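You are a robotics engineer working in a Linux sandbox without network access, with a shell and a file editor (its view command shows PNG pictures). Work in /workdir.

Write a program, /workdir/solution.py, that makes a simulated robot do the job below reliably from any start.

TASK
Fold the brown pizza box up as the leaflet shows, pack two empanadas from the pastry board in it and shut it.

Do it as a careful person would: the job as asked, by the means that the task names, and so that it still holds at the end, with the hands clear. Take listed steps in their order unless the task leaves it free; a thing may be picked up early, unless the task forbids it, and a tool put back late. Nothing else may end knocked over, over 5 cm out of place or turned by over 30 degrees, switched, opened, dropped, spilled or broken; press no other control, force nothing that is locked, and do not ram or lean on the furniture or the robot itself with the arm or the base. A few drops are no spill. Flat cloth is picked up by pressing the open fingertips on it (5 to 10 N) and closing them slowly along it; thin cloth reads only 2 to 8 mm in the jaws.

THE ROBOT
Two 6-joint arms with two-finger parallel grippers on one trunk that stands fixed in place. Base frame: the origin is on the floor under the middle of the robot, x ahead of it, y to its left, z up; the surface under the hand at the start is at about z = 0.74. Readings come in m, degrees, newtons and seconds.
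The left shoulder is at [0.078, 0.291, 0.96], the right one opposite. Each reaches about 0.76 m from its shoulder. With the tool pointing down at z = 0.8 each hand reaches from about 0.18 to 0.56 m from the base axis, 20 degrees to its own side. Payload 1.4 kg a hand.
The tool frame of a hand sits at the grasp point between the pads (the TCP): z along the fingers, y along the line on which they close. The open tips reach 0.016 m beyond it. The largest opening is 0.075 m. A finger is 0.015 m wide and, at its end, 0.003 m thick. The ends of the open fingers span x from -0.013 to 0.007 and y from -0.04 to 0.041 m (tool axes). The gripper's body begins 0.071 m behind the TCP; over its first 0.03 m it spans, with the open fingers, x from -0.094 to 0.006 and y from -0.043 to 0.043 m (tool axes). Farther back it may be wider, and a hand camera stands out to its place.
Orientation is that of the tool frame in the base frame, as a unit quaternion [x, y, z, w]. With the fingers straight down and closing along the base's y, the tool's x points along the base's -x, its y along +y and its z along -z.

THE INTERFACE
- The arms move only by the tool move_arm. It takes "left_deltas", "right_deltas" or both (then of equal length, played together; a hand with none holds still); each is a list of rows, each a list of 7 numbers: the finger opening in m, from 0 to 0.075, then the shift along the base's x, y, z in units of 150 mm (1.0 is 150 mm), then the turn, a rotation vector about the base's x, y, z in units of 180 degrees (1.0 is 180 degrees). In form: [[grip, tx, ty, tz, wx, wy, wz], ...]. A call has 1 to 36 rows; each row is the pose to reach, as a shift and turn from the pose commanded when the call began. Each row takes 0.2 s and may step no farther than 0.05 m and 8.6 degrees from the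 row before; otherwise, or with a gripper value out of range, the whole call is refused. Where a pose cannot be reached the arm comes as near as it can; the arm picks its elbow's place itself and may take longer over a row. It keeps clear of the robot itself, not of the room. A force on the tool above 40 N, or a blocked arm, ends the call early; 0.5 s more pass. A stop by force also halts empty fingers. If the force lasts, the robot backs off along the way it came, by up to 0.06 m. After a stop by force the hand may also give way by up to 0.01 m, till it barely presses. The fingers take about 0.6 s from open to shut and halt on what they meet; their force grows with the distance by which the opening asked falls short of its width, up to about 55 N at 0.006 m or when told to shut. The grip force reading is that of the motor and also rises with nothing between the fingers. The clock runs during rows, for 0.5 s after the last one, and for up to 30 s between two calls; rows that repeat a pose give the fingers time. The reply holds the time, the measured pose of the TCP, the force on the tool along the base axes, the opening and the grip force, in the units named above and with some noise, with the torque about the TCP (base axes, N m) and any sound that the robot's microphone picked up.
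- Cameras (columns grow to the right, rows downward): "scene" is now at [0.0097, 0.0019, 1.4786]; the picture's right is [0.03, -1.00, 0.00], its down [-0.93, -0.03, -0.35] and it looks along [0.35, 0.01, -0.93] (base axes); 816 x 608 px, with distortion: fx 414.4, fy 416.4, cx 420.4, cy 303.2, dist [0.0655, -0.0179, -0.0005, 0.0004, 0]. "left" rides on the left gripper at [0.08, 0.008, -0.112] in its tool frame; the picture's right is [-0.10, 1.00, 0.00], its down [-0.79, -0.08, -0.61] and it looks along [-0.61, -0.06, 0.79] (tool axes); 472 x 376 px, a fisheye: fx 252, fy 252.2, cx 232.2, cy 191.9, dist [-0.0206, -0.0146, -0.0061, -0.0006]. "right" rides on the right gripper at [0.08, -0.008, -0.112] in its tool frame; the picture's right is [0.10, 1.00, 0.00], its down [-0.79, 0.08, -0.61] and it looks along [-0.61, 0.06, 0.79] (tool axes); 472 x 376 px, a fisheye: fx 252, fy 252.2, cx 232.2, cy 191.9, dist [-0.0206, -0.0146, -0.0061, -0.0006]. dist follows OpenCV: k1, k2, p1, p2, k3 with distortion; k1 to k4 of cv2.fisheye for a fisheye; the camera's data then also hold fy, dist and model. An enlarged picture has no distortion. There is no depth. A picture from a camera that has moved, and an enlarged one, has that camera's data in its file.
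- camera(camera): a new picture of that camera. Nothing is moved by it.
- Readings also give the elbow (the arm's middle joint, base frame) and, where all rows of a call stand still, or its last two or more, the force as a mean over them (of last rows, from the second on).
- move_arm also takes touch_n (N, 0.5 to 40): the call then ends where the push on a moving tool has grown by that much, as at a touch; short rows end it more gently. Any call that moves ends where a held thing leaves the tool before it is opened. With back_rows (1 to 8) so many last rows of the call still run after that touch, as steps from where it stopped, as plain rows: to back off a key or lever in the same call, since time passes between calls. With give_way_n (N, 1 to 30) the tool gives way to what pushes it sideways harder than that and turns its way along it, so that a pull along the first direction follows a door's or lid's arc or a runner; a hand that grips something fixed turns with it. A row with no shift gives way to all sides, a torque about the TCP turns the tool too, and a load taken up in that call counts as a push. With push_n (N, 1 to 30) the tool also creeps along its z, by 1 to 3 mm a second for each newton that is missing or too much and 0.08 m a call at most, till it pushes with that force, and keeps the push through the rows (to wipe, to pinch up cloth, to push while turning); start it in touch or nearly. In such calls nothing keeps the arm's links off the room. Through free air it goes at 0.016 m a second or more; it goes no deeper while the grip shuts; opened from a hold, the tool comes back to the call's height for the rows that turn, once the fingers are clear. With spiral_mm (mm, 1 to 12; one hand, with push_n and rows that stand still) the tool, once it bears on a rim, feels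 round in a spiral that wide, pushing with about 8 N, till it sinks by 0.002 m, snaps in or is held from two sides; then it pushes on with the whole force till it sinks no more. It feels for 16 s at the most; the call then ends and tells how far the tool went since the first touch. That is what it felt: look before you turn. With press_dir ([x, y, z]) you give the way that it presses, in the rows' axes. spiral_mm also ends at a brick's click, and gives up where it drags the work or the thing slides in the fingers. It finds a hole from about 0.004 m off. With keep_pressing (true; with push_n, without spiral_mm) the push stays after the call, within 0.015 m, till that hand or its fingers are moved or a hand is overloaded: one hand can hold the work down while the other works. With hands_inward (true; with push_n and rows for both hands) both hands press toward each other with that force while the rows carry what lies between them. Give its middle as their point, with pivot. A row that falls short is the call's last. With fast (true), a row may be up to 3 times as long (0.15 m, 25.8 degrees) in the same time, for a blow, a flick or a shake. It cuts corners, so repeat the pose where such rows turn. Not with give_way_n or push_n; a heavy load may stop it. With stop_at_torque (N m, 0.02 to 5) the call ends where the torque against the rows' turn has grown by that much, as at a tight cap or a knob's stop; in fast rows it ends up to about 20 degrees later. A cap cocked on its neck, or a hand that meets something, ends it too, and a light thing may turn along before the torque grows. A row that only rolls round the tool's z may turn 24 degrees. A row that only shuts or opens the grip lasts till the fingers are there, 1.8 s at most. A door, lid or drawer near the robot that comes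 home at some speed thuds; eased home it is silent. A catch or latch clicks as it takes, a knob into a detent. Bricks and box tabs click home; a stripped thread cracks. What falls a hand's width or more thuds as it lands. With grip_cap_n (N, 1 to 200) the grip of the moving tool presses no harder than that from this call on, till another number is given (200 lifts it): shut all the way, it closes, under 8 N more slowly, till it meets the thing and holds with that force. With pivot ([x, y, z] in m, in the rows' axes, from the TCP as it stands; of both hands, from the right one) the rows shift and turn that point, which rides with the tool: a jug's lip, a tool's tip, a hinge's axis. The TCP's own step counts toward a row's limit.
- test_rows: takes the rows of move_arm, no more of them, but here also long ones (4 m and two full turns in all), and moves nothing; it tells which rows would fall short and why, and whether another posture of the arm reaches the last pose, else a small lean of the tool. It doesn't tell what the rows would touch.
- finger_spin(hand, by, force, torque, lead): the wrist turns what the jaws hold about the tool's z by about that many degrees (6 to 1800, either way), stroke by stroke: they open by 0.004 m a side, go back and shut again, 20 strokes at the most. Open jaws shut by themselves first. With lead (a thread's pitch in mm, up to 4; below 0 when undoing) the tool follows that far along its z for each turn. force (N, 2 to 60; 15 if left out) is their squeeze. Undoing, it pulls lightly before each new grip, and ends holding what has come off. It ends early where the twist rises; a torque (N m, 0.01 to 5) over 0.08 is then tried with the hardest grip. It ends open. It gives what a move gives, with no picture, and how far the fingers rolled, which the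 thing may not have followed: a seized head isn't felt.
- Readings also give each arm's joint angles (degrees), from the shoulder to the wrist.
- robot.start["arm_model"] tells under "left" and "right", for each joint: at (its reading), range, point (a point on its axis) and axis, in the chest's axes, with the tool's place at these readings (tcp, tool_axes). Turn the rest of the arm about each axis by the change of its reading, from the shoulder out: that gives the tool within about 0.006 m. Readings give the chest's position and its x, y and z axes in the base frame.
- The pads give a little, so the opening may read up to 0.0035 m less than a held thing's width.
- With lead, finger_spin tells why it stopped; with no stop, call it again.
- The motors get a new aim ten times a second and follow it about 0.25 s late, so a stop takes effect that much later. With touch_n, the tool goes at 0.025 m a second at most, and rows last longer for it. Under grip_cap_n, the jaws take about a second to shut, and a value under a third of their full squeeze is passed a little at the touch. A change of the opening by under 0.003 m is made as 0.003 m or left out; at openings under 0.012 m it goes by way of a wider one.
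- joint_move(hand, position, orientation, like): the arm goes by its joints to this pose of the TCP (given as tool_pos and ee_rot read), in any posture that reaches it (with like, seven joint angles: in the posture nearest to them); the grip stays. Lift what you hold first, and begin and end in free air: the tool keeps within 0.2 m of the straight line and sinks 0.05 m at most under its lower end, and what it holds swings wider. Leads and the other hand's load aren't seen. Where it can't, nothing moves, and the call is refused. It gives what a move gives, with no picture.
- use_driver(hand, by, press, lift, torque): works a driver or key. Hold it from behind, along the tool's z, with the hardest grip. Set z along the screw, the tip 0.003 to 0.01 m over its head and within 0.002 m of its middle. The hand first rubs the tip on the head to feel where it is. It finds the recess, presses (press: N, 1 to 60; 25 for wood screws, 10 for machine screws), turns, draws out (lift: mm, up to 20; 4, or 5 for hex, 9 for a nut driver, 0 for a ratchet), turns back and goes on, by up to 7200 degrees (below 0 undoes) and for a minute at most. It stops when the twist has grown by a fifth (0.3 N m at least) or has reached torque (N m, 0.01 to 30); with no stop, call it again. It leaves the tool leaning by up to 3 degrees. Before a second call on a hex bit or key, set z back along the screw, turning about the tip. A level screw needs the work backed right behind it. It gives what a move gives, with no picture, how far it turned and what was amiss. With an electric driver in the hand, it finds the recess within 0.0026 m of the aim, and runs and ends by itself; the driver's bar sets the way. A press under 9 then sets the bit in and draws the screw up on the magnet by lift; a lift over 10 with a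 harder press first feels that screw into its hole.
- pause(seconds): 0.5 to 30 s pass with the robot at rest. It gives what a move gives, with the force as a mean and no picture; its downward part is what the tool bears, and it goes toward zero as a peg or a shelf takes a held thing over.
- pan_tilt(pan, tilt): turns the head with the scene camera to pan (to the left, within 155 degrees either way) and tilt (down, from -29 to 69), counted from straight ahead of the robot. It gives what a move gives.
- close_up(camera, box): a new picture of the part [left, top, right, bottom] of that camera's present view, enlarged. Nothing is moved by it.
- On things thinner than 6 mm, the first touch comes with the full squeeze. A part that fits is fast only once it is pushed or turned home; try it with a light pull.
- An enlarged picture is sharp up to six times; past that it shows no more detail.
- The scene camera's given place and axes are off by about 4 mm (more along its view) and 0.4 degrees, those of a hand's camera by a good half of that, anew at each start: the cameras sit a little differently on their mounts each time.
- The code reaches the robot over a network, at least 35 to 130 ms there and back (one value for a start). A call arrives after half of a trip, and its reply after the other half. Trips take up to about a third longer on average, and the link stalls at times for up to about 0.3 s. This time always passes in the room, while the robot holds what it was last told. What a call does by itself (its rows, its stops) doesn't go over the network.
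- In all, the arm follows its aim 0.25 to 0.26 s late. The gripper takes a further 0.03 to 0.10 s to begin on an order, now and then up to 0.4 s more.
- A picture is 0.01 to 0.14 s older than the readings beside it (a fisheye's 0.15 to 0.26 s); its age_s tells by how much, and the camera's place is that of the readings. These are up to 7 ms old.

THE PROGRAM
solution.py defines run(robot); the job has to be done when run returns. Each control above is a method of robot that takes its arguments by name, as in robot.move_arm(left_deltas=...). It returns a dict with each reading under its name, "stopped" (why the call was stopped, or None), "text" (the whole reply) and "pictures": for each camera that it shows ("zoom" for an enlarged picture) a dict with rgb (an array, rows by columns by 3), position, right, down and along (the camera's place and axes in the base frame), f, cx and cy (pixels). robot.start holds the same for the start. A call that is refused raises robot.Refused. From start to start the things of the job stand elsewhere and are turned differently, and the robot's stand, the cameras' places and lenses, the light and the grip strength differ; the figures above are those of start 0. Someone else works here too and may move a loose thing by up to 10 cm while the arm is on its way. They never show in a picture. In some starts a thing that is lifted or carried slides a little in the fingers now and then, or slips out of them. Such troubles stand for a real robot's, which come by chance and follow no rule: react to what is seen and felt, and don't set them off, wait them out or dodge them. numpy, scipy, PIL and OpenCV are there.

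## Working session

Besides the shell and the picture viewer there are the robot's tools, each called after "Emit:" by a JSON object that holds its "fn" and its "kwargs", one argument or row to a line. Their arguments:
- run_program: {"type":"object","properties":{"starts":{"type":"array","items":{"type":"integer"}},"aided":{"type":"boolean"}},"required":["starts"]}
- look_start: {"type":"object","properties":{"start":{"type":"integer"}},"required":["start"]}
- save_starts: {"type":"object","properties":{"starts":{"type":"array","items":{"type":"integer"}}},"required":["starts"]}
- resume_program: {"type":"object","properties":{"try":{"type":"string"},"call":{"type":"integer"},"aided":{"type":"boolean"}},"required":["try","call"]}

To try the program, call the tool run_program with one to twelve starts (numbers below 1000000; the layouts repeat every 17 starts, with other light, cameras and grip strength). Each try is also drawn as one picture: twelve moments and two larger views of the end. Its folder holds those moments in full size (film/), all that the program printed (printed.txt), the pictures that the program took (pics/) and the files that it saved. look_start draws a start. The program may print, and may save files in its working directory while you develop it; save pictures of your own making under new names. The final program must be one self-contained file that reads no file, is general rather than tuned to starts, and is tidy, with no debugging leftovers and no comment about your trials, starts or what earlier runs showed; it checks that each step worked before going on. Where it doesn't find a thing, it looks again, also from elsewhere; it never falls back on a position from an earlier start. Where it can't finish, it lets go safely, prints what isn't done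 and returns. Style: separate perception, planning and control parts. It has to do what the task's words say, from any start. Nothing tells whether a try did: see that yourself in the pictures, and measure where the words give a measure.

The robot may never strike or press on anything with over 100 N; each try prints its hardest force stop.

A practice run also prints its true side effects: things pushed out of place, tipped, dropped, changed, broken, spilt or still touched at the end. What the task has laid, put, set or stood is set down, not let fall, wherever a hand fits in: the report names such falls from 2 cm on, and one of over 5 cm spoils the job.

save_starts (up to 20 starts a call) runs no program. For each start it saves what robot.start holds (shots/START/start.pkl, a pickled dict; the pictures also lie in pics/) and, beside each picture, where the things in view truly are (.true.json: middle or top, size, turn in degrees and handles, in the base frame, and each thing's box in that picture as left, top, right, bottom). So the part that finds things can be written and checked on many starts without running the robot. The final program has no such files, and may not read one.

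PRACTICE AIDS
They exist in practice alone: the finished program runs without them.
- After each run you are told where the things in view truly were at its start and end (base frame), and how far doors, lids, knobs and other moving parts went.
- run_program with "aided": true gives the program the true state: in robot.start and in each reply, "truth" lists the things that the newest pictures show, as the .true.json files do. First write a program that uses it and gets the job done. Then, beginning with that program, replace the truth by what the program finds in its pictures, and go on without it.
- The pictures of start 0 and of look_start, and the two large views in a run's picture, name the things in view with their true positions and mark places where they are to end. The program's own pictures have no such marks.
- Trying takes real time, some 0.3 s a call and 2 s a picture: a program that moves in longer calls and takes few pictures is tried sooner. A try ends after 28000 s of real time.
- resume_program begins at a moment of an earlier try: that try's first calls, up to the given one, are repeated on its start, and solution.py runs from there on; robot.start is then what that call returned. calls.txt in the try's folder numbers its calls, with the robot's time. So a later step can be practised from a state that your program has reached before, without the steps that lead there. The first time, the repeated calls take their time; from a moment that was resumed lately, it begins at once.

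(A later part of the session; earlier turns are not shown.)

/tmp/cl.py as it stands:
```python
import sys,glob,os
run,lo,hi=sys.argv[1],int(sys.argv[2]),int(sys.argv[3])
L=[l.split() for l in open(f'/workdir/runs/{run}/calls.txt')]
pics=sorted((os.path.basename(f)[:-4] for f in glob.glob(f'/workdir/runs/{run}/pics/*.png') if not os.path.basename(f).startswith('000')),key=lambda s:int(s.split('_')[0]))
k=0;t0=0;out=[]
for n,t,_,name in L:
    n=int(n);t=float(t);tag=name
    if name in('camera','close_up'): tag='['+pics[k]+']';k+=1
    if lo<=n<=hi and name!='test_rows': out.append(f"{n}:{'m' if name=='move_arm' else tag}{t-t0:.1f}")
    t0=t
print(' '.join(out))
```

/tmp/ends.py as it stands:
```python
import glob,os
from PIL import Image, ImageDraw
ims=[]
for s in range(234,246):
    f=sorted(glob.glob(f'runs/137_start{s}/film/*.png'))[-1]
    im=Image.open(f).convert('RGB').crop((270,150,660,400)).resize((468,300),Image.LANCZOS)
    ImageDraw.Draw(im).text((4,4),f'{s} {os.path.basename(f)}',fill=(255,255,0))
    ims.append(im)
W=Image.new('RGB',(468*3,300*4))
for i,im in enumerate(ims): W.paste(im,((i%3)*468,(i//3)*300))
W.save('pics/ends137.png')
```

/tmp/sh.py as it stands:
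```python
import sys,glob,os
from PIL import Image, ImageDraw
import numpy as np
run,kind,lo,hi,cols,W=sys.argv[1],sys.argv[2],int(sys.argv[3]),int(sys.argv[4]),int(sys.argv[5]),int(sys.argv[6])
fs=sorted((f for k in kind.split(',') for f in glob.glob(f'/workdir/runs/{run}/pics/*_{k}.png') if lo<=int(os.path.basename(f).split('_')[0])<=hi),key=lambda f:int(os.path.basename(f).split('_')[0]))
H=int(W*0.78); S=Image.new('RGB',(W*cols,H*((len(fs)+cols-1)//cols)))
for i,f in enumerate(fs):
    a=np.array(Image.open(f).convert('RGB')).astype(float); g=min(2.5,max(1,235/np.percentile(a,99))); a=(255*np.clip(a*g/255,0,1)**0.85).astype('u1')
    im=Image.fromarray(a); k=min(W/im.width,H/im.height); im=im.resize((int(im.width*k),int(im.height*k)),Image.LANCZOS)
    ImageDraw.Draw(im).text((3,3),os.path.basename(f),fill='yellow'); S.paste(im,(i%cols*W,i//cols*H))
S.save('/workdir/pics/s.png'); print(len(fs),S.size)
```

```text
truly, at the start (base frame, m): brown pizza box middle [0.478, 0.168, 0.741], turned -5.0 degrees; empanada middle [0.427, -0.139, 0.769], turned 91.0 degrees; brown pizza box inside top [0.478, 0.17, 0.743], turned -5.0 degrees; empanada middle [0.519, -0.126, 0.769], turned 103.0 degrees; brown pizza box left lid wing middle [0.403, 0.37, 0.741], turned to 0.0 degrees (shut 90.0, open 0.0); ring nut middle [0.41, -0.49, 0.75], turned 180.0 degrees; brown pizza box left back ear middle [0.384, 0.275, 0.741], turned to 0.0 degrees (shut 90.0, open 0.0); new sieve middle [0.51, -0.46, 0.786], turned -90.0 degrees; brown pizza box lid flap middle [0.503, 0.447, 0.741], turned to 0.0 degrees (shut 90.0, open 0.0); brown pizza box lid middle [0.495, 0.359, 0.741], turned to 0.0 degrees (shut 90.0, open 0.0); brown pizza box back wall middle [0.487, 0.266,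 0.741], turned to -0.0 degrees (shut 90.0, open 0.0); brown pizza box left side middle [0.375, 0.178, 0.741], turned to 0.0 degrees (shut 90.0, open 0.0); brown pizza box right lid wing middle [0.588, 0.353, 0.741], turned to 0.0 degrees (shut 90.0, open 0.0); rusty sieve middle [0.62, -0.38, 0.786], turned -90.0 degrees
truly, at the end (base frame, m): brown pizza box middle [0.448, 0.074, 0.741], turned -9.0 degrees; ring nut middle [0.41, -0.49, 0.75], turned 180.0 degrees; new sieve middle [0.51, -0.46, 0.786], turned -90.0 degrees; brown pizza box left back ear middle [0.402, 0.155, 0.763], turned to 89.3 degrees (shut 90.0, open 0.0); rusty sieve middle [0.62, -0.38, 0.786], turned -90.0 degrees; brown pizza box back wall middle [0.46, 0.151, 0.763], turned to 86.9 degrees (shut 90.0, open 0.0); brown pizza box left lid wing middle [0.373, 0.09, 0.77], turned to 90.8 degrees (shut 90.0, open 0.0); brown pizza box left side middle [0.367, 0.086, 0.763], turned to 89.7 degrees (shut 90.0, open 0.0)
truly, parts that move: brown pizza box left lid wing turns from 90 (shut) to 0 (open) degrees: 0 at the start, 0 to 172 on the way, 90.8 at the end; brown pizza box left back ear turns from 90 (shut) to 0 (open) degrees: 0 at the start, -40.6 to 165.6 on the way, 89.3 at the end; brown pizza box lid flap turns from 90 (shut) to 0 (open) degrees: 0 at the start, 0 to 136.7 on the way, 87.5 at the end; brown pizza box lid turns from 90 (shut) to 0 (open) degrees: 0 at the start, -1.2 to 92.1 on the way, 91.6 at the end; brown pizza box back wall turns from 90 (shut) to 0 (open) degrees: -0 at the start, -0.6 to 90.6 on the way, 86.9 at the end; brown pizza box left side turns from 90 (shut) to 0 (open) degrees: 0 at the start, 0 to 150.4 on the way, 89.7 at the end; brown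 pizza box right lid wing turns from 90 (shut) to 0 (open) degrees: 0 at the start, 0 to 172 on the way, 90 at the end; brown pizza box right back ear turns from 90 (shut) to 0 (open) degrees: 0 at the start, -74.9 to 172 on the way, 89.4 at the end

start 253: the program ran to its end; ended at 1481 s after 1177 calls; force stops 3, the hardest at 40 N; side effects: empanada broken; picture: runs/145_start253/film.png
truly, at the start (base frame, m): brown pizza box middle [0.442, 0.24, 0.741], turned 3.0 degrees; empanada middle [0.508, -0.105, 0.769], turned -30.0 degrees; brown pizza box inside top [0.442, 0.241, 0.743], turned 3.0 degrees; empanada middle [0.562, -0.028, 0.769], turned -42.0 degrees; ring nut middle [0.36, -0.39, 0.75], turned 180.0 degrees; brown pizza box left front ear middle [0.344, 0.134, 0.741], turned to -0.0 degrees (shut 90.0, open 0.0); new sieve middle [0.46, -0.36, 0.786], turned -90.0 degrees; brown pizza box left side middle [0.339, 0.234, 0.741], turned to 0.0 degrees (shut 90.0, open 0.0); brown pizza box front wall middle [0.447, 0.141, 0.741], turned to -0.0 degrees (shut 90.0, open 0.0); brown pizza box wall top middle [0.448, 0.117, 0.741], turned to -0.0 degrees (shut 90.0, open 0.0); brown pizza box inner wall middle [0.45, 0.092, 0.741], turned to 0.0 degrees (shut 90.0, open 0.0); brown pizza box left back ear middle [0.335, 0.332, 0.741], turned to 0.0 degrees (shut 90.0, open 0.0); brown pizza box back wall middle [0.437, 0.338, 0.741], turned to -0.0 degrees (shut 90.0, open 0.0); brown pizza box right front ear middle [0.55, 0.144, 0.741], turned to -0.0 degrees (shut 90.0, open 0.0); brown pizza box right side middle [0.545, 0.245, 0.741], turned to 0.0 degrees (shut 90.0, open 0.0); rusty sieve middle [0.57, -0.28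, 0.786], turned -90.0 degrees
truly, at the end (base frame, m): brown pizza box middle [0.384, 0.112, 0.741], turned -14.0 degrees; empanada middle [0.416, 0.109, 0.758], turned 76.0 degrees; brown pizza box inside top [0.384, 0.113, 0.743], turned -14.0 degrees; empanada middle [0.351, 0.124, 0.758], turned -107.0 degrees; ring nut middle [0.36, -0.39, 0.75], turned 180.0 degrees; new sieve middle [0.46, -0.36, 0.786], turned -90.0 degrees; brown pizza box left back ear middle [0.346, 0.196, 0.763], turned to 90.3 degrees (shut 90.0, open 0.0); brown pizza box back wall middle [0.402, 0.187, 0.763], turned to 87.8 degrees (shut 90.0, open 0.0); brown pizza box left lid wing middle [0.31, 0.135, 0.765], turned to 90.4 degrees (shut 90.0, open 0.0); brown pizza box left side middle [0.304, 0.131, 0.763], turned to 89.6 degrees (shut 90.0, open 0.0); scrap tray middle [0.46, -0.7, 0.755], turned -90.0 degrees; rusty sieve middle [0.57, -0.28, 0.786], turned -90.0 degrees; brown pizza box right back ear middle [0.457, 0.168, 0.763], turned to 90.3 degrees (shut 90.0, open 0.0); brown pizza box lid middle [0.385, 0.118, 0.781], turned to 94.9 degrees (shut 90.0, open 0.0)
truly, parts that move: brown pizza box left front ear turns from 90 (shut) to 0 (open) degrees: -0 at the start, -33.4 to 172 on the way, 89.5 at the end; brown pizza box left side turns from 90 (shut) to 0 (open) degrees: 0 at the start, 0 to 148.5 on the way, 89.6 at the end; brown pizza box front wall turns from 90 (shut) to 0 (open) degrees: -0 at the start, -0.1 to 91.1 on the way, 89.3 at the end; brown pizza box wall top turns from 90 (shut) to 0 (open) degrees: -0 at the start, -0.1 to 98.3 on the way, 86.6 at the end; brown pizza box inner wall turns from 90 (shut) to 0 (open) degrees: 0 at the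 start, -0.1 to 107.4 on the way, 92.5 at the end; brown pizza box left back ear turns from 90 (shut) to 0 (open) degrees: 0 at the start, -33.3 to 172 on the way, 90.3 at the end; brown pizza box back wall turns from 90 (shut) to 0 (open) degrees: -0 at the start, -0.7 to 90.6 on the way, 87.8 at the end; brown pizza box right front ear turns from 90 (shut) to 0 (open) degrees: -0 at the start, -33.1 to 172 on the way, 89.5 at the end

start 254: the program ran to its end; ended at 1321 s after 1042 calls; force stops 0; side effects: none; picture: runs/145_start254/film.png
truly, at the start (base frame, m): brown pizza box middle [0.387, 0.152, 0.741], turned -6.0 degrees; empanada middle [0.333, -0.188, 0.769], turned 117.0 degrees; brown pizza box inside top [0.387, 0.153, 0.743], turned -6.0 degrees; empanada middle [0.41, -0.136, 0.769], turned 129.0 degrees; pastry board middle [0.372, -0.162, 0.747], turned 124.0 degrees; brown pizza box left side middle [0.285, 0.163, 0.741], turned to 0.0 degrees (shut 90.0, open 0.0); brown pizza box left front ear middle [0.274, 0.063, 0.741], turned to -0.0 degrees (shut 90.0, open 0.0); brown pizza box front wall middle [0.377, 0.054, 0.741], turned to -0.0 degrees (shut 90.0, open 0.0); brown pizza box left back ear middle [0.295, 0.26, 0.741], turned to 0.0 degrees (shut 90.0, open 0.0); brown pizza box wall top middle [0.374, 0.029, 0.741], turned to -0.0 degrees (shut 90.0, open 0.0); brown pizza box inner wall middle [0.372, 0.005, 0.741], turned to 0.0 degrees (shut 90.0, open 0.0); rusty sieve middle [0.47, -0.38, 0.786], turned -90.0 degrees; brown pizza box back wall middle [0.398, 0.249, 0.741], turned to -0.0 degrees (shut 90.0, open 0.0); brown pizza box right side middle [0.49, 0.141, 0.741], turned to 0.0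 degrees (shut 90.0, open 0.0); brown pizza box right front ear middle [0.479, 0.041, 0.741], turned to -0.0 degrees (shut 90.0, open 0.0); new sieve middle [0.36, -0.46, 0.786], turned -90.0 degrees
truly, at the end (base frame, m): brown pizza box middle [0.395, 0.096, 0.741], turned 2.0 degrees; brown pizza box inside top [0.394, 0.097, 0.743], turned 2.0 degrees; new sieve middle [0.36, -0.46, 0.786], turned -90.0 degrees; ring nut middle [0.26, -0.49, 0.75], turned 180.0 degrees; rusty sieve middle [0.47, -0.38, 0.786], turned -90.0 degrees; brown pizza box left back ear middle [0.334, 0.167, 0.763], turned to 89.3 degrees (shut 90.0, open 0.0); brown pizza box back wall middle [0.391, 0.173, 0.763], turned to 87.2 degrees (shut 90.0, open 0.0); pastry board middle [0.372, -0.162, 0.747], turned 124.0 degrees; brown pizza box right back ear middle [0.449, 0.171, 0.763], turned to 89.3 degrees (shut 90.0, open 0.0); brown pizza box left lid wing middle [0.317, 0.098, 0.765], turned to 90.3 degrees (shut 90.0, open 0.0); brown pizza box left side middle [0.313, 0.092, 0.763], turned to 89.9 degrees (shut 90.0, open 0.0); brown pizza box lid middle [0.394, 0.103, 0.781], turned to 95.4 degrees (shut 90.0, open 0.0); scrap tray middle [0.36, -0.8, 0.755], turned -90.0 degrees
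truly, parts that move: brown pizza box left side turns from 90 (shut) to 0 (open) degrees: 0 at the start, 0 to 154.3 on the way, 89.9 at the end; brown pizza box left front ear turns from 90 (shut) to 0 (open) degrees: -0 at the start, -54.1 to 160.7 on the way, 89.5 at the end; brown pizza box front wall turns from 90 (shut) to 0 (open) degrees: -0 at the start, -0.1 to 90.9 on the way, 89.4 at the end; brown pizza box left back ear turns from 90 (shut) to 0 (open) degrees: 0 at the start, -54 to 172 on the way, 89.3 at the end; brown pizza box wall top turns from 90 (shut) to 0 (open) degrees: -0 at the start, -0 to 97.8 on the way, 82.1 at the end; brown pizza box inner wall turns from 90 (shut) to 0 (open) degrees: 0 at the start, 0 to 109.5 on the way, 96.9 at the end; brown pizza box back wall turns from 90 (shut) to 0 (open) degrees: -0 at the start, -0.7 to 90.6 on the way, 87.2 at the end; brown pizza box right side turns from 90 (shut) to 0 (open) degrees: 0 at the start, 0 to 155.7 on the way, 89.8 at the end

start 255: the program ran to its end; ended at 1384 s after 1064 calls; force stops 1, the hardest at 40 N; side effects: none; picture: runs/145_start255/film.png
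truly, at the start (base frame, m): brown pizza box middle [0.261, 0.141, 0.741], turned -39.0 degrees; empanada middle [0.296, -0.126, 0.769], turned -121.0 degrees; brown pizza box inside top [0.262, 0.142, 0.743], turned -39.0 degrees; empanada middle [0.372, -0.18, 0.769], turned -133.0 degrees; pastry board middle [0.334, -0.153, 0.747], turned -126.0 degrees; brown pizza box right front ear middle [0.279, -0.002, 0.741], turned to -0.0 degrees (shut 90.0, open 0.0); brown pizza box back wall middle [0.323, 0.217, 0.741], turned to -0.0 degrees (shut 90.0, open 0.0); brown pizza box right side middle [0.342, 0.076, 0.741], turned to 0.0 degrees (shut 90.0, open 0.0); brown pizza box right back ear middle [0.403, 0.152, 0.741], turned to 0.0 degrees (shut 90.0, open 0.0); brown pizza box left side middle [0.181, 0.205, 0.741], turned to 0.0 degrees (shut 90.0, open 0.0); brown pizza box front wall middle [0.2, 0.064, 0.741], turned to -0.0 degrees (shut 90.0, open 0.0); brown pizza box left back ear middle [0.242, 0.281, 0.741], turned to 0.0 degrees (shut 90.0, open 0.0); brown pizza box lid middle [0.381, 0.29, 0.741], turned to 0.0 degrees (shut 90.0, open 0.0); brown pizza box inner wall middle [0.169, 0.026, 0.741], turned to 0.0 degrees (shut 90.0, open 0.0); brown pizza box wall top middle [0.184, 0.045, 0.741], turned to 0.0 degrees (shut 90.0, open 0.0); brown pizza box right lid wing middle [0.456, 0.233, 0.741], turned to 0.0 degrees (shut 90.0, open 0.0)
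truly, at the end (base frame, m): brown pizza box middle [0.392, 0.074, 0.741], turned -1.0 degrees; brown pizza box inside top [0.392, 0.076, 0.743], turned -1.0 degrees; new sieve middle [0.31, -0.41, 0.786], turned -90.0 degrees; ring nut middle [0.21, -0.44, 0.75], turned 180.0 degrees; rusty sieve middle [0.42, -0.33, 0.786], turned -90.0 degrees; pastry board middle [0.334, -0.153, 0.747], turned -126.0 degrees; brown pizza box left back ear middle [0.336, 0.149, 0.763], turned to 89.4 degrees (shut 90.0, open 0.0); scrap tray middle [0.31, -0.75, 0.755], turned -90.0 degrees; brown pizza box back wall middle [0.393, 0.152, 0.763], turned to 87.4 degrees (shut 90.0, open 0.0); brown pizza box right back ear middle [0.45, 0.147, 0.763], turned to 89.3 degrees (shut 90.0, open 0.0); brown pizza box left lid wing middle [0.315, 0.08, 0.765], turned to 90.4 degrees (shut 90.0, open 0.0); leaflet middle [0.658, -0.398, 0.873], turned -84.0 degrees; brown pizza box left side middle [0.311, 0.075, 0.763], turned to 90.2 degrees (shut 90.0, open 0.0); brown pizza box lid middle [0.392, 0.081, 0.781], turned to 95.2 degrees (shut 90.0, open 0.0)
truly, parts that move: brown pizza box right front ear turns from 90 (shut) to 0 (open) degrees: -0 at the start, -19.8 to 167.1 on the way, 89.5 at the end; brown pizza box back wall turns from 90 (shut) to 0 (open) degrees: -0 at the start, -0.7 to 90.6 on the way, 87.4 at the end; brown pizza box right side turns from 90 (shut) to 0 (open) degrees: 0 at the start, 0 to 143.5 on the way, 89.6 at the end; brown pizza box right back ear turns from 90 (shut) to 0 (open) degrees: 0 at the start, -19.8 to 172 on the way, 89.3 at the end; brown pizza box left side turns from 90 (shut) to 0 (open) degrees: 0 at the start, 0 to 160.1 on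 the way, 90.2 at the end; brown pizza box front wall turns from 90 (shut) to 0 (open) degrees: -0 at the start, -0.2 to 90.8 on the way, 89.4 at the end; brown pizza box left back ear turns from 90 (shut) to 0 (open) degrees: 0 at the start, -75.5 to 172 on the way, 89.4 at the end; brown pizza box lid turns from 90 (shut) to 0 (open) degrees: 0 at the start, -1 to 95.2 on the way, 95.2 at the end

start 256: the program ran to its end; ended at 1152 s after 933 calls; force stops 0; side effects: none; picture: runs/145_start256/film.png
truly, at the start (base frame, m): brown pizza box middle [0.357, 0.154, 0.741], turned 29.0 degrees; empanada middle [0.447, -0.182, 0.769], turned 130.0 degrees; brown pizza box inside top [0.356, 0.156, 0.743], turned 29.0 degrees; empanada middle [0.511, -0.114, 0.769], turned 142.0 degrees; new sieve middle [0.41, -0.46, 0.786], turned -90.0 degrees; ring nut middle [0.31, -0.49, 0.75], turned 180.0 degrees; brown pizza box left side middle [0.267, 0.104, 0.741], turned to 0.0 degrees (shut 90.0, open 0.0); rusty sieve middle [0.52, -0.38, 0.786], turned -90.0 degrees; brown pizza box left back ear middle [0.22, 0.19, 0.741], turned to 0.0 degrees (shut 90.0, open 0.0); brown pizza box back wall middle [0.309, 0.24, 0.741], turned to -0.0 degrees (shut 90.0, open 0.0); brown pizza box front wall middle [0.404, 0.068, 0.741], turned to -0.0 degrees (shut 90.0, open 0.0); brown pizza box left front ear middle [0.315, 0.017, 0.741], turned to -0.0 degrees (shut 90.0, open 0.0); brown pizza box wall top middle [0.416, 0.046, 0.741], turned to -0.0 degrees (shut 90.0, open 0.0); brown pizza box right side middle [0.447, 0.204, 0.741], turned to 0.0 degrees (shut 90.0, open 0.0); brown pizza box inner wall middle [0.428, 0.025, 0.741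], turned to 0.0 degrees (shut 90.0, open 0.0); brown pizza box right back ear middle [0.4, 0.289, 0.741], turned to 0.0 degrees (shut 90.0, open 0.0)
truly, at the end (base frame, m): brown pizza box middle [0.367, 0.111, 0.741], turned -6.0 degrees; brown pizza box inside top [0.367, 0.112, 0.743], turned -6.0 degrees; empanada middle [0.332, 0.117, 0.758], turned -95.0 degrees; ring nut middle [0.31, -0.49, 0.75], turned 180.0 degrees; new sieve middle [0.41, -0.46, 0.786], turned -90.0 degrees; rusty sieve middle [0.52, -0.38, 0.786], turned -90.0 degrees; brown pizza box left back ear middle [0.317, 0.19, 0.763], turned to 89.3 degrees (shut 90.0, open 0.0); brown pizza box back wall middle [0.374, 0.188, 0.763], turned to 87.1 degrees (shut 90.0, open 0.0); brown pizza box right back ear middle [0.431, 0.178, 0.763], turned to 89.3 degrees (shut 90.0, open 0.0); brown pizza box left lid wing middle [0.291, 0.123, 0.768], turned to 90.9 degrees (shut 90.0, open 0.0); brown pizza box left side middle [0.285, 0.119, 0.763], turned to 89.6 degrees (shut 90.0, open 0.0); brown pizza box lid middle [0.367, 0.118, 0.784], turned to 93.3 degrees (shut 90.0, open 0.0); brown pizza box right lid wing middle [0.444, 0.107, 0.768], turned to 89.5 degrees (shut 90.0, open 0.0); pastry board middle [0.479, -0.148, 0.747], turned 137.0 degrees; scrap tray middle [0.41, -0.8, 0.755], turned -90.0 degrees; brown pizza box right side middle [0.448, 0.102, 0.763], turned to 89.6 degrees (shut 90.0, open 0.0)
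truly, parts that move: brown pizza box left side turns from 90 (shut) to 0 (open) degrees: 0 at the start, 0 to 160.1 on the way, 89.6 at the end; brown pizza box left back ear turns from 90 (shut) to 0 (open) degrees: 0 at the start, -75.3 to 171.7 on the way, 89.3 at the end; brown pizza box back wall turns from 90 (shut) to 0 (open) degrees: -0 at the start, -0.1 to 90.6 on the way, 87.1 at the end; brown pizza box front wall turns from 90 (shut) to 0 (open) degrees: -0 at the start, -0.1 to 92.6 on the way, 89.4 at the end; brown pizza box left front ear turns from 90 (shut) to 0 (open) degrees: -0 at the start, -75.4 to 172 on the way, 89.5 at the end; brown pizza box wall top turns from 90 (shut) to 0 (open) degrees: -0 at the start, -0.1 to 87.2 on the way, 80.3 at the end; brown pizza box right side turns from 90 (shut) to 0 (open) degrees: 0 at the start, 0 to 153.9 on the way, 89.6 at the end; brown pizza box inner wall turns from 90 (shut) to 0 (open) degrees: 0 at the start, 0 to 109.5 on the way, 98.6 at the end

start 257: the program ran to its end; ended at 1176 s after 950 calls; force stops 0; side effects: none; picture: runs/145_start257/film.png
truly, at the start (base frame, m): brown pizza box middle [0.512, -0.047, 0.741], turned 29.0 degrees; empanada middle [0.444, -0.356, 0.769], turned -159.0 degrees; brown pizza box inside top [0.511, -0.045, 0.743], turned 29.0 degrees; empanada middle [0.401, -0.274, 0.769], turned -147.0 degrees; brown pizza box left lid wing middle [0.336, 0.077, 0.741], turned to 0.0 degrees (shut 90.0, open 0.0); ring nut middle [0.36, -0.54, 0.75], turned 180.0 degrees; brown pizza box left back ear middle [0.375, -0.012, 0.741], turned to 0.0 degrees (shut 90.0, open 0.0); brown pizza box lid middle [0.418, 0.12, 0.741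], turned to 0.0 degrees (shut 90.0, open 0.0); brown pizza box lid flap middle [0.375, 0.197, 0.741], turned to 0.0 degrees (shut 90.0, open 0.0); new sieve middle [0.46, -0.51, 0.786], turned -90.0 degrees; brown pizza box back wall middle [0.464, 0.039, 0.741], turned to -0.0 degrees (shut 90.0, open 0.0); brown pizza box left side middle [0.422, -0.097, 0.741], turned to 0.0 degrees (shut 90.0, open 0.0); brown pizza box right lid wing middle [0.498, 0.168, 0.741], turned to 0.0 degrees (shut 90.0, open 0.0); brown pizza box right back ear middle [0.554, 0.089, 0.741], turned to 0.0 degrees (shut 90.0, open 0.0); brown pizza box left front ear middle [0.471, -0.185, 0.741], turned to -0.0 degrees (shut 90.0, open 0.0); pastry board middle [0.423, -0.315, 0.747], turned -152.0 degrees
truly, at the end (base frame, m): brown pizza box middle [0.402, 0.067, 0.741], turned -10.0 degrees; brown pizza box inside top [0.402, 0.069, 0.743], turned -10.0 degrees; ring nut middle [0.36, -0.54, 0.75], turned 180.0 degrees; new sieve middle [0.46, -0.51, 0.786], turned -90.0 degrees; pastry board middle [0.423, -0.315, 0.747], turned -152.0 degrees; rusty sieve middle [0.57, -0.43, 0.786], turned -90.0 degrees; brown pizza box left back ear middle [0.359, 0.149, 0.763], turned to 89.3 degrees (shut 90.0, open 0.0); brown pizza box back wall middle [0.416, 0.143, 0.763], turned to 87.4 degrees (shut 90.0, open 0.0); brown pizza box left lid wing middle [0.327, 0.085, 0.765], turned to 91.0 degrees (shut 90.0, open 0.0); brown pizza box left side middle [0.322, 0.081, 0.763], turned to 89.6 degrees (shut 90.0, open 0.0); brown pizza box right back ear middle [0.471, 0.129, 0.763], turned to 89.8 degrees (shut 90.0, open 0.0)
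truly, parts that move: brown pizza box left lid wing turns from 90 (shut) to 0 (open) degrees: 0 at the start, 0 to 172 on the way, 91 at the end; brown pizza box left back ear turns from 90 (shut) to 0 (open) degrees: 0 at the start, -43.2 to 168.1 on the way, 89.3 at the end; brown pizza box lid turns from 90 (shut) to 0 (open) degrees: 0 at the start, -0.4 to 95.2 on the way, 95.2 at the end; brown pizza box lid flap turns from 90 (shut) to 0 (open) degrees: 0 at the start, 0 to 108 on the way, 84.3 at the end; brown pizza box back wall turns from 90 (shut) to 0 (open) degrees: -0 at the start, -0.2 to 90.6 on the way, 87.4 at the end; brown pizza box left side turns from 90 (shut) to 0 (open) degrees: 0 at the start, 0 to 151.2 on the way, 89.6 at the end; brown pizza box right lid wing turns from 90 (shut) to 0 (open) degrees: 0 at the start, 0 to 172 on the way, 89.5 at the end; brown pizza box right back ear turns from 90 (shut) to 0 (open) degrees: 0 at the start, -71.7 to 172 on the way, 89.8 at the end
```

```bash
cd /workdir && cat runs/145_start*/printed.txt; sed -i 's/range(234,246)/range(246,258)/; s/137_start/145_start/; s/(270,150,660,400)).resize((468,300)/(270,140,500,288)).resize((468,300)/' /tmp/ends.py && python3 /tmp/ends.py; ls runs/145_start253/pics | grep png | sort -n | tail -45 | tr '\n' ' '; echo; python3 /tmp/cl.py 145_start253 880 1177; sed -n 633,732p src/e_strokes.py
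```

```text
783_left.png 808_zoom.png 812_left.png 832_zoom.png 835_left.png 853_zoom.png 856_left.png 875_zoom.png 878_left.png 898_zoom.png 903_left.png 906_left.png 927_zoom.png 930_left.png 933_left.png 953_zoom.png 958_left.png 961_left.png 978_zoom.png 983_left.png 988_right.png 993_left.png 1017_zoom.png 1020_right.png 1041_right.png 1052_zoom.png 1053_scene.png 1056_right.png 1065_zoom.png 1066_scene.png 1069_right.png 1090_zoom.png 1091_scene.png 1094_right.png 1115_zoom.png 1116_scene.png 1119_right.png 1130_zoom.png 1131_scene.png 1134_right.png 1153_right.png 1170_zoom.png 1171_scene.png 1174_right.png 1227_zoom.png 
881:m2.5 882:[930_left]0.1 884:m2.2 885:[933_left]0.0 887:m1.3 889:m0.9 891:m0.9 893:m2.5 895:m1.0 897:m7.0 899:m3.5 901:m3.0 903:m2.6 904:[953_zoom]0.0 906:m2.8 908:m0.9 909:[958_left]0.1 911:m2.2 912:[961_left]0.1 914:m1.4 916:m1.0 918:m2.5 920:m0.9 922:m6.9 924:m2.9 926:m3.0 928:m2.6 929:[978_zoom]0.1 931:m2.6 933:m1.0 934:[983_left]0.0 936:m2.8 938:m4.4 939:[988_right]0.0 941:m2.1 943:m5.6 944:[993_left]0.0 946:m1.6 948:m2.2 950:m2.2 952:m1.8 954:m1.7 956:m2.1 958:m1.9 960:m1.6 962:m4.8 964:m2.5 966:m4.4 967:[1017_zoom]0.0 969:m3.5 970:[1020_right]0.1 972:m1.2 974:m1.0 976:m1.0 978:m0.9 980:m1.5 982:m0.9 984:m0.9 986:m4.6 988:m1.6 990:m5.2 991:[1041_right]0.0 993:m1.8 995:m1.0 997:m2.2 999:m2.0 1001:m4.6 1002:[1052_zoom]0.0 1003:[1053_scene]0.2 1005:m4.2 1006:[1056_right]0.0 1008:m1.8 1010:m1.0 1012:m5.1 1014:m4.0 1015:[1065_zoom]0.0 1016:[1066_scene]0.2 1018:m4.8 1019:[1069_right]0.0 1021:m1.2 1023:m0.9 1025:m0.9 1027:m0.9 1029:m1.6 1031:m1.0 1033:m1.0 1035:m7.4 1037:m3.1 1039:m4.7 1040:[1090_zoom]0.1 1041:[1091_scene]0.2 1043:m6.3 1044:[1094_right]0.1 1046:m1.6 1048:m1.0 1050:m1.0 1052:m1.0 1054:m1.5 1056:m1.0 1058:m0.9 1060:m5.3 1062:m2.8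 1064:m6.3 1065:[1115_zoom]0.1 1066:[1116_scene]0.2 1068:m3.9 1069:[1119_right]0.1 1071:m1.8 1073:m1.0 1075:m1.0 1077:m5.2 1079:m4.0 1080:[1130_zoom]0.0 1081:[1131_scene]0.2 1083:m6.0 1084:[1134_right]0.0 1086:m1.2 1088:m0.9 1090:m0.9 1092:m0.9 1094:m1.5 1096:m1.0 1098:m5.2 1100:m2.3 1102:m2.9 1103:[1153_right]0.1 1105:m1.8 1107:m1.0 1109:m1.0 1111:m0.9 1113:m2.1 1115:m1.9 1117:m1.7 1119:m4.6 1120:[1170_zoom]0.1 1121:[1171_scene]0.1 1123:m4.0 1124:[1174_right]0.0 1126:m1.6 1128:m1.0 1130:m2.6 1132:m1.4 1134:m4.7 1136:m2.0 1138:m2.6 1140:m1.2 1142:m1.2 1144:m1.8 1146:m1.0 1148:m1.3 1150:m1.3 1152:m1.4 1154:m1.4 1156:m1.4 1158:m1.5 1160:m1.4 1162:m1.4 1164:m1.3 1166:m1.4 1168:m2.2 1170:m2.8 1172:m2.7 1174:m3.8 1176:m2.9 1177:[1227_zoom]0.1
class Carrying(Stroke):
    """Holds an empanada by its long sides. The lean is toward the camera's side, and to the left of that."""

    CARRY = 62      # just over the walls, so that a slip is only a short fall

    def __init__(self, hand, box, camera, lean, cost, **details):
        super().__init__(hand, box, camera, turn(Z, camera)[:2, :2] @ lean, cost, **details)
        self.grasp = lean
        self.tips_up = 3 + 23 * abs(cos_sin(lean[1])[1])


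class Place(Carrying):
    """Sets the empanada down along the box, at `spot`."""

    def over(self, up, opening, rows=0):
        return self.at((*self.spot, CARD + self.tips_up + up), opening, rows=rows)

    def hover(self):
        return self.over(self.CARRY - CARD, SHUT)

    def keys(self):
        return [self.over(self.CARRY, 56), self.over(0, 56)]

    def run(self, bot):
        if not self.go(bot, self.over(5, SHUT), speed=80):
            raise Setback("the empanada slipped")
        bot.settle(self.hand)
        self.go(bot, self.over(0, SHUT, 2), self.over(0, 56, 5))
        self.go(bot, self.over(self.CARRY, 56), speed=80, cap=NO_CAP)


class Fetch(Carrying):
    """Takes an empanada gently and carries it to where `place` begins; its bearing counts in the room."""

    at_food = True
    WAIST = 35      # fingers that are closer than this have slid up the empanada

    def around(self, up, opening, rows=0):
        axes = leaning(self.lean) @ turn(Z, self.camera - 180) @ DOWN
        return Aim(np.r_[self.empanada.middle, self.empanada.foot + self.tips_up + up] - axes @ TIP, axes, opening,
                   rows=rows)

    @property
    def wide(self):
        return 62 if self.box.holds(self.empanada.middle) else WIDEST

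    def lifted(self):
        return self.around(self.box.origin[2] + self.CARRY - self.empanada.foot, SHUT)

    def keys(self):
        start, end = self.lifted(), self.place.hover()
        rotation = to_rotvec(end.axes @ start.axes.T)
        return [self.around(65, self.wide), self.around(0, self.wide),
                *(Aim(start.tcp + t * (end.tcp - start.tcp), from_rotvec(t * rotation) @ start.axes, 44)
                  for t in (0, 0.2, 0.4, 0.6, 0.8)), *self.place.keys()]

    def holds(self, bot, least=28):
        arm = bot.arms[self.hand]
        return arm.aim.opening == SHUT and least < arm.opening < 62

    def run(self, bot):
        self.go(bot, self.around(36, self.wide))
        bot.settle(self.hand)
        self.go(bot, self.around(0, self.wide), speed=80)
        bot.settle(self.hand, 2)
        self.go(bot, self.around(0, SHUT, 12), cap=3)
        if not self.holds(bot, self.WAIST):
            self.let_go(bot)
            raise Setback("the empanada is not well in the fingers")
        for aim, speed, least in ((self.lifted(), 80, self.WAIST), (self.place.hover(), 120, 28)):
            if not (self.go(bot, aim, speed=speed) and self.holds(bot, least)):
                raise Setback("the empanada slipped")

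    def put_back(self, bot):
        if self.go(bot, self.lifted(), self.around(1, SHUT), speed=100):
            self.let_go(bot)

    def let_go(self, bot):
        self.go(bot, self.around(0, self.wide, 4), self.around(65, self.wide))


class Rake(Fetch):
    """Draws an empanada that lies too far off by `way` toward the camera's side, with two fingers behind it."""

    place = None

    def behind(self, drawn, up):
        aim = self.around(up, 36)
        return replace(aim, tcp=aim.tcp + (drawn - 46) * np.r_[cos_sin(self.camera), 0])

    def keys(self):
        return [self.behind(65, 65), self.behind(0, 60), self.behind(0, 2), self.behind(self.way + 20, 2),
                self.behind(self.way, 4), self.behind(self.way, 65)]

    def run(self, bot):
        self.go(bot, self.behind(0, 60), self.behind(0, 20))
        bot.settle(self.hand, 2)
        self.go(bot, *self.keys()[2:], speed=50)
```

View /workdir/pics/ends137.png

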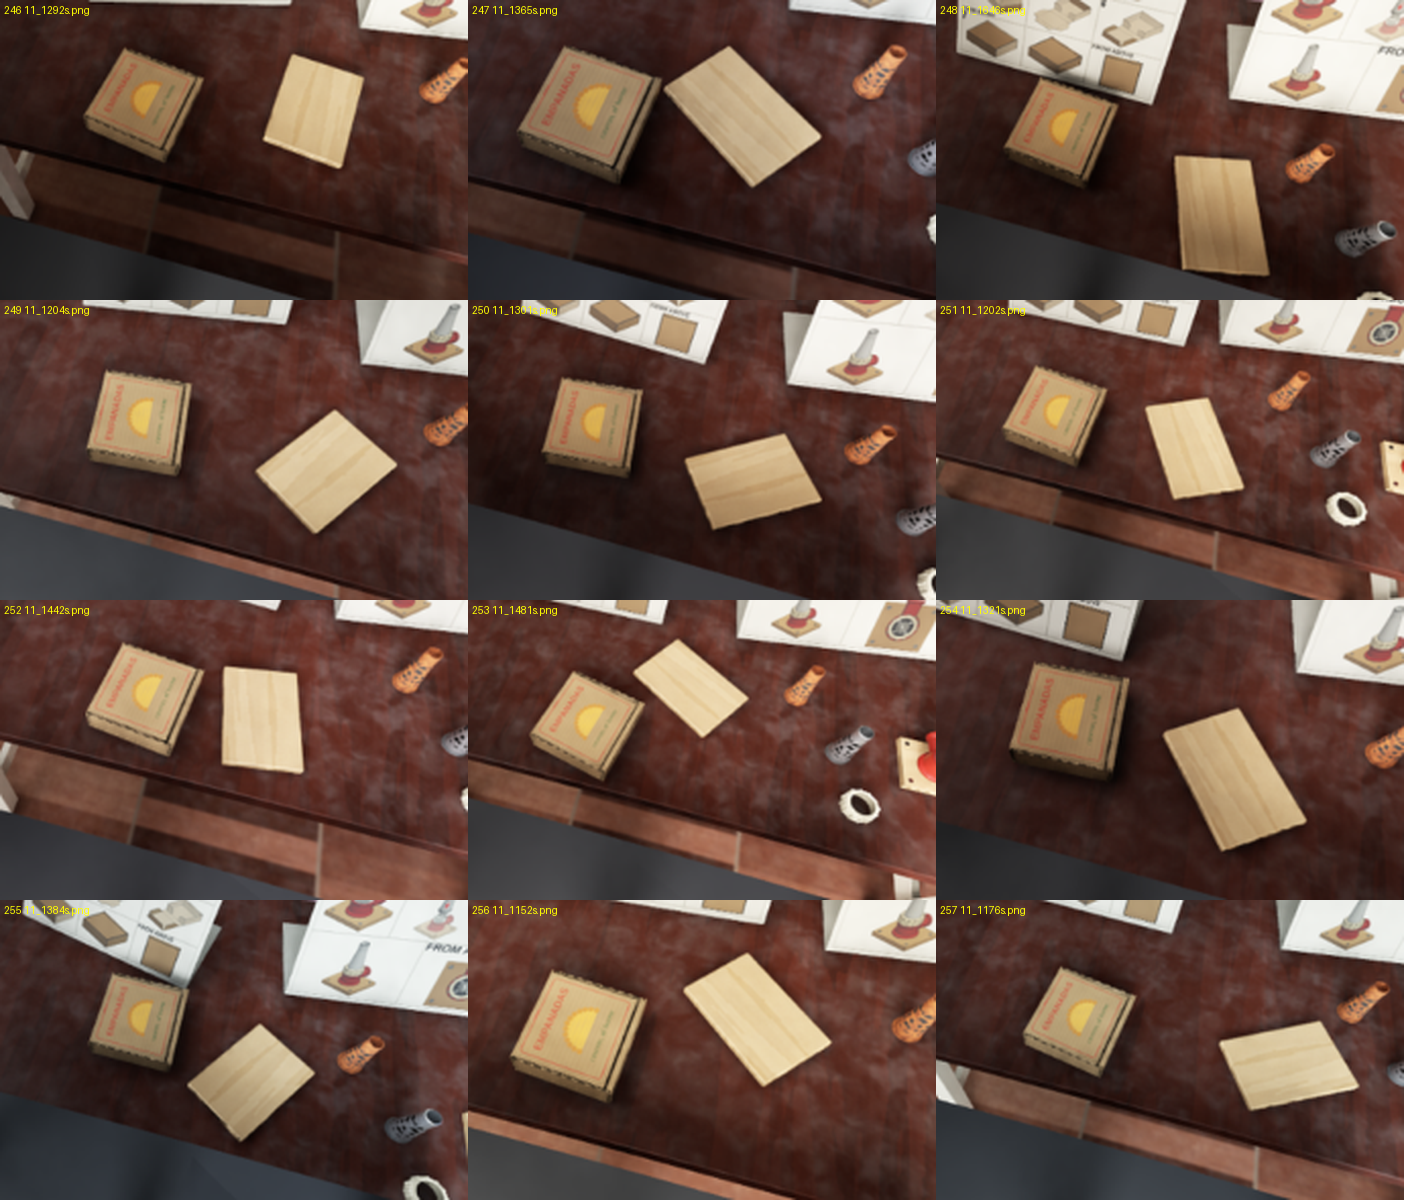

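```bash
cd /workdir && python3 /tmp/sh.py 145_start253 zoom,right 930 1300 6 320
```

```text
20 (1920, 996)
```

View /workdir/pics/s.png

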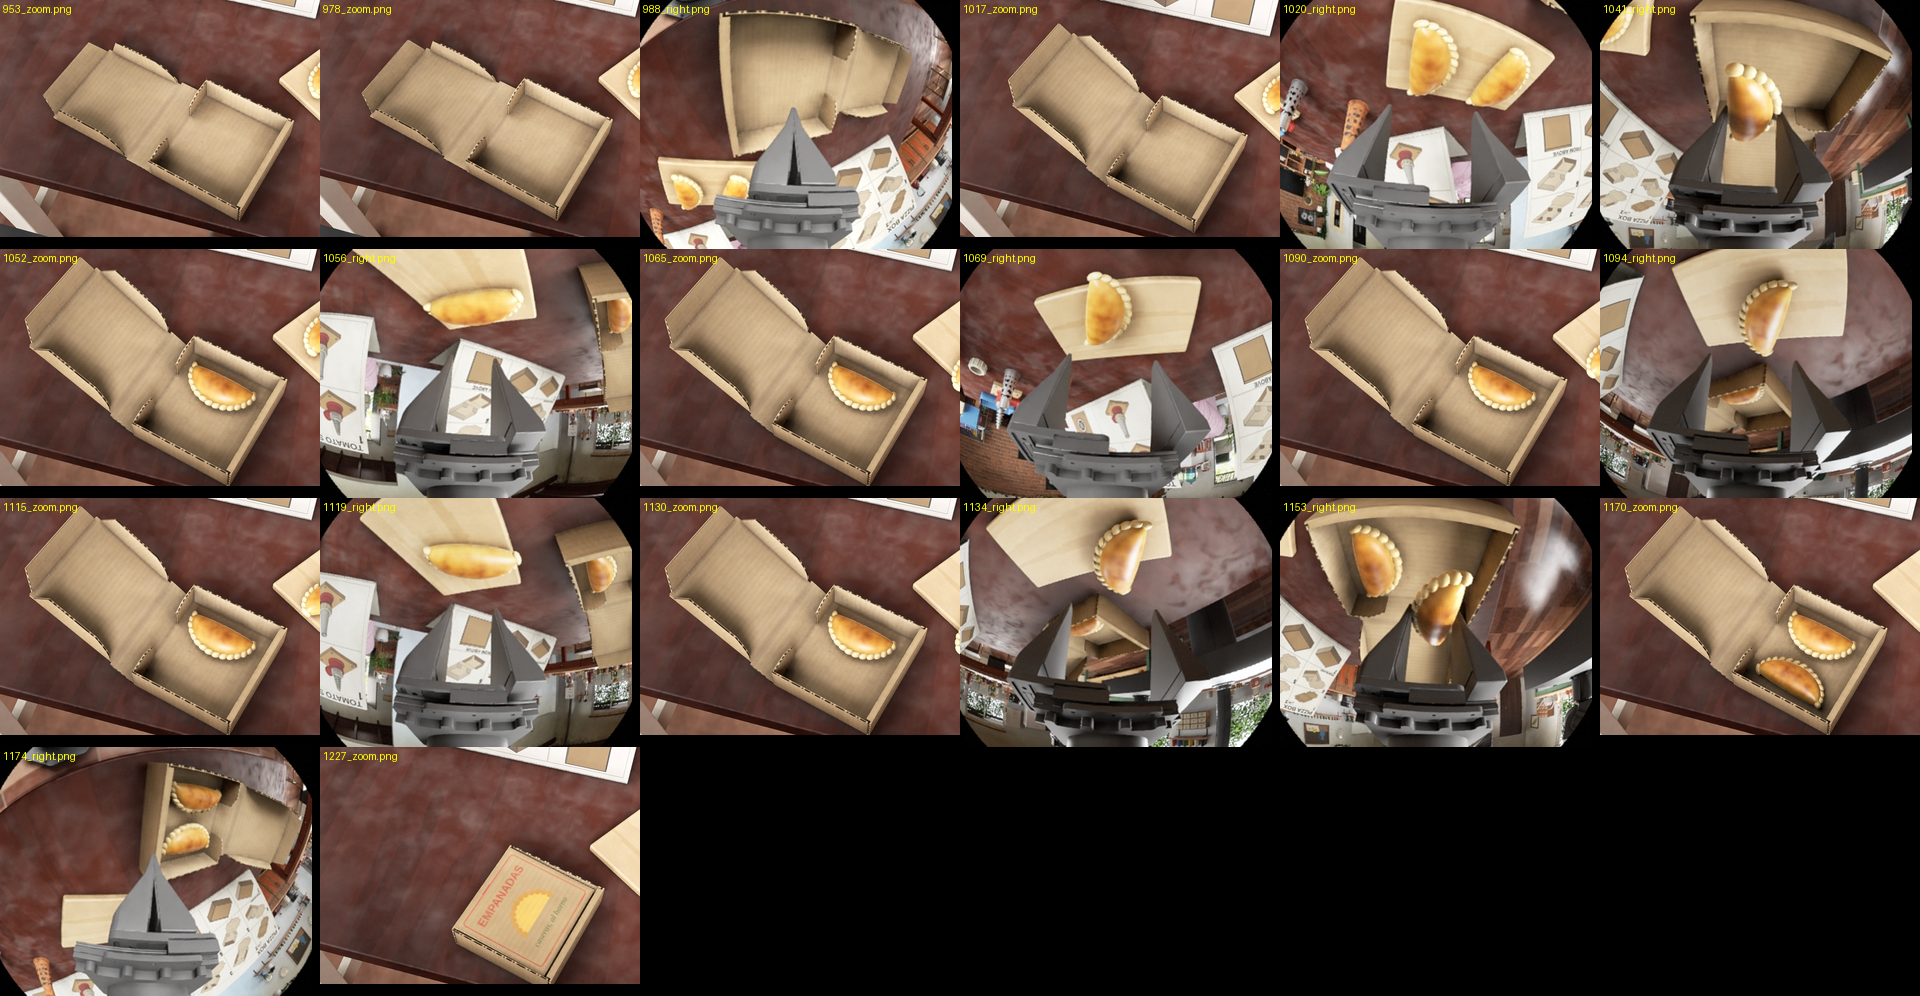

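```bash
cd /workdir && cmp solution.py runs/145_start257/solution.py && echo "same as run 145" && python3 -m py_compile solution.py && grep -n "^import\|^from" solution.py; grep -n -i "open(\|pickle\|truth\|note(\|DEV\b\|np.load\|print(" solution.py
```

```text
same as run 145
10:import copy
11:import itertools
12:from contextlib import suppress
13:from dataclasses import dataclass, field, replace
14:from functools import cached_property, lru_cache
15:from math import acos, asin, atan2, cos, sin
16:from typing import NamedTuple
18:import cv2
19:import numpy as np
20:from scipy.optimize import least_squares
21:from scipy.spatial import cKDTree
22:from scipy.spatial.transform import Rotation
2923:        print(f"Gave up: {reason}. Not done: {'; '.join(step.what for step in job.steps)}.")
```

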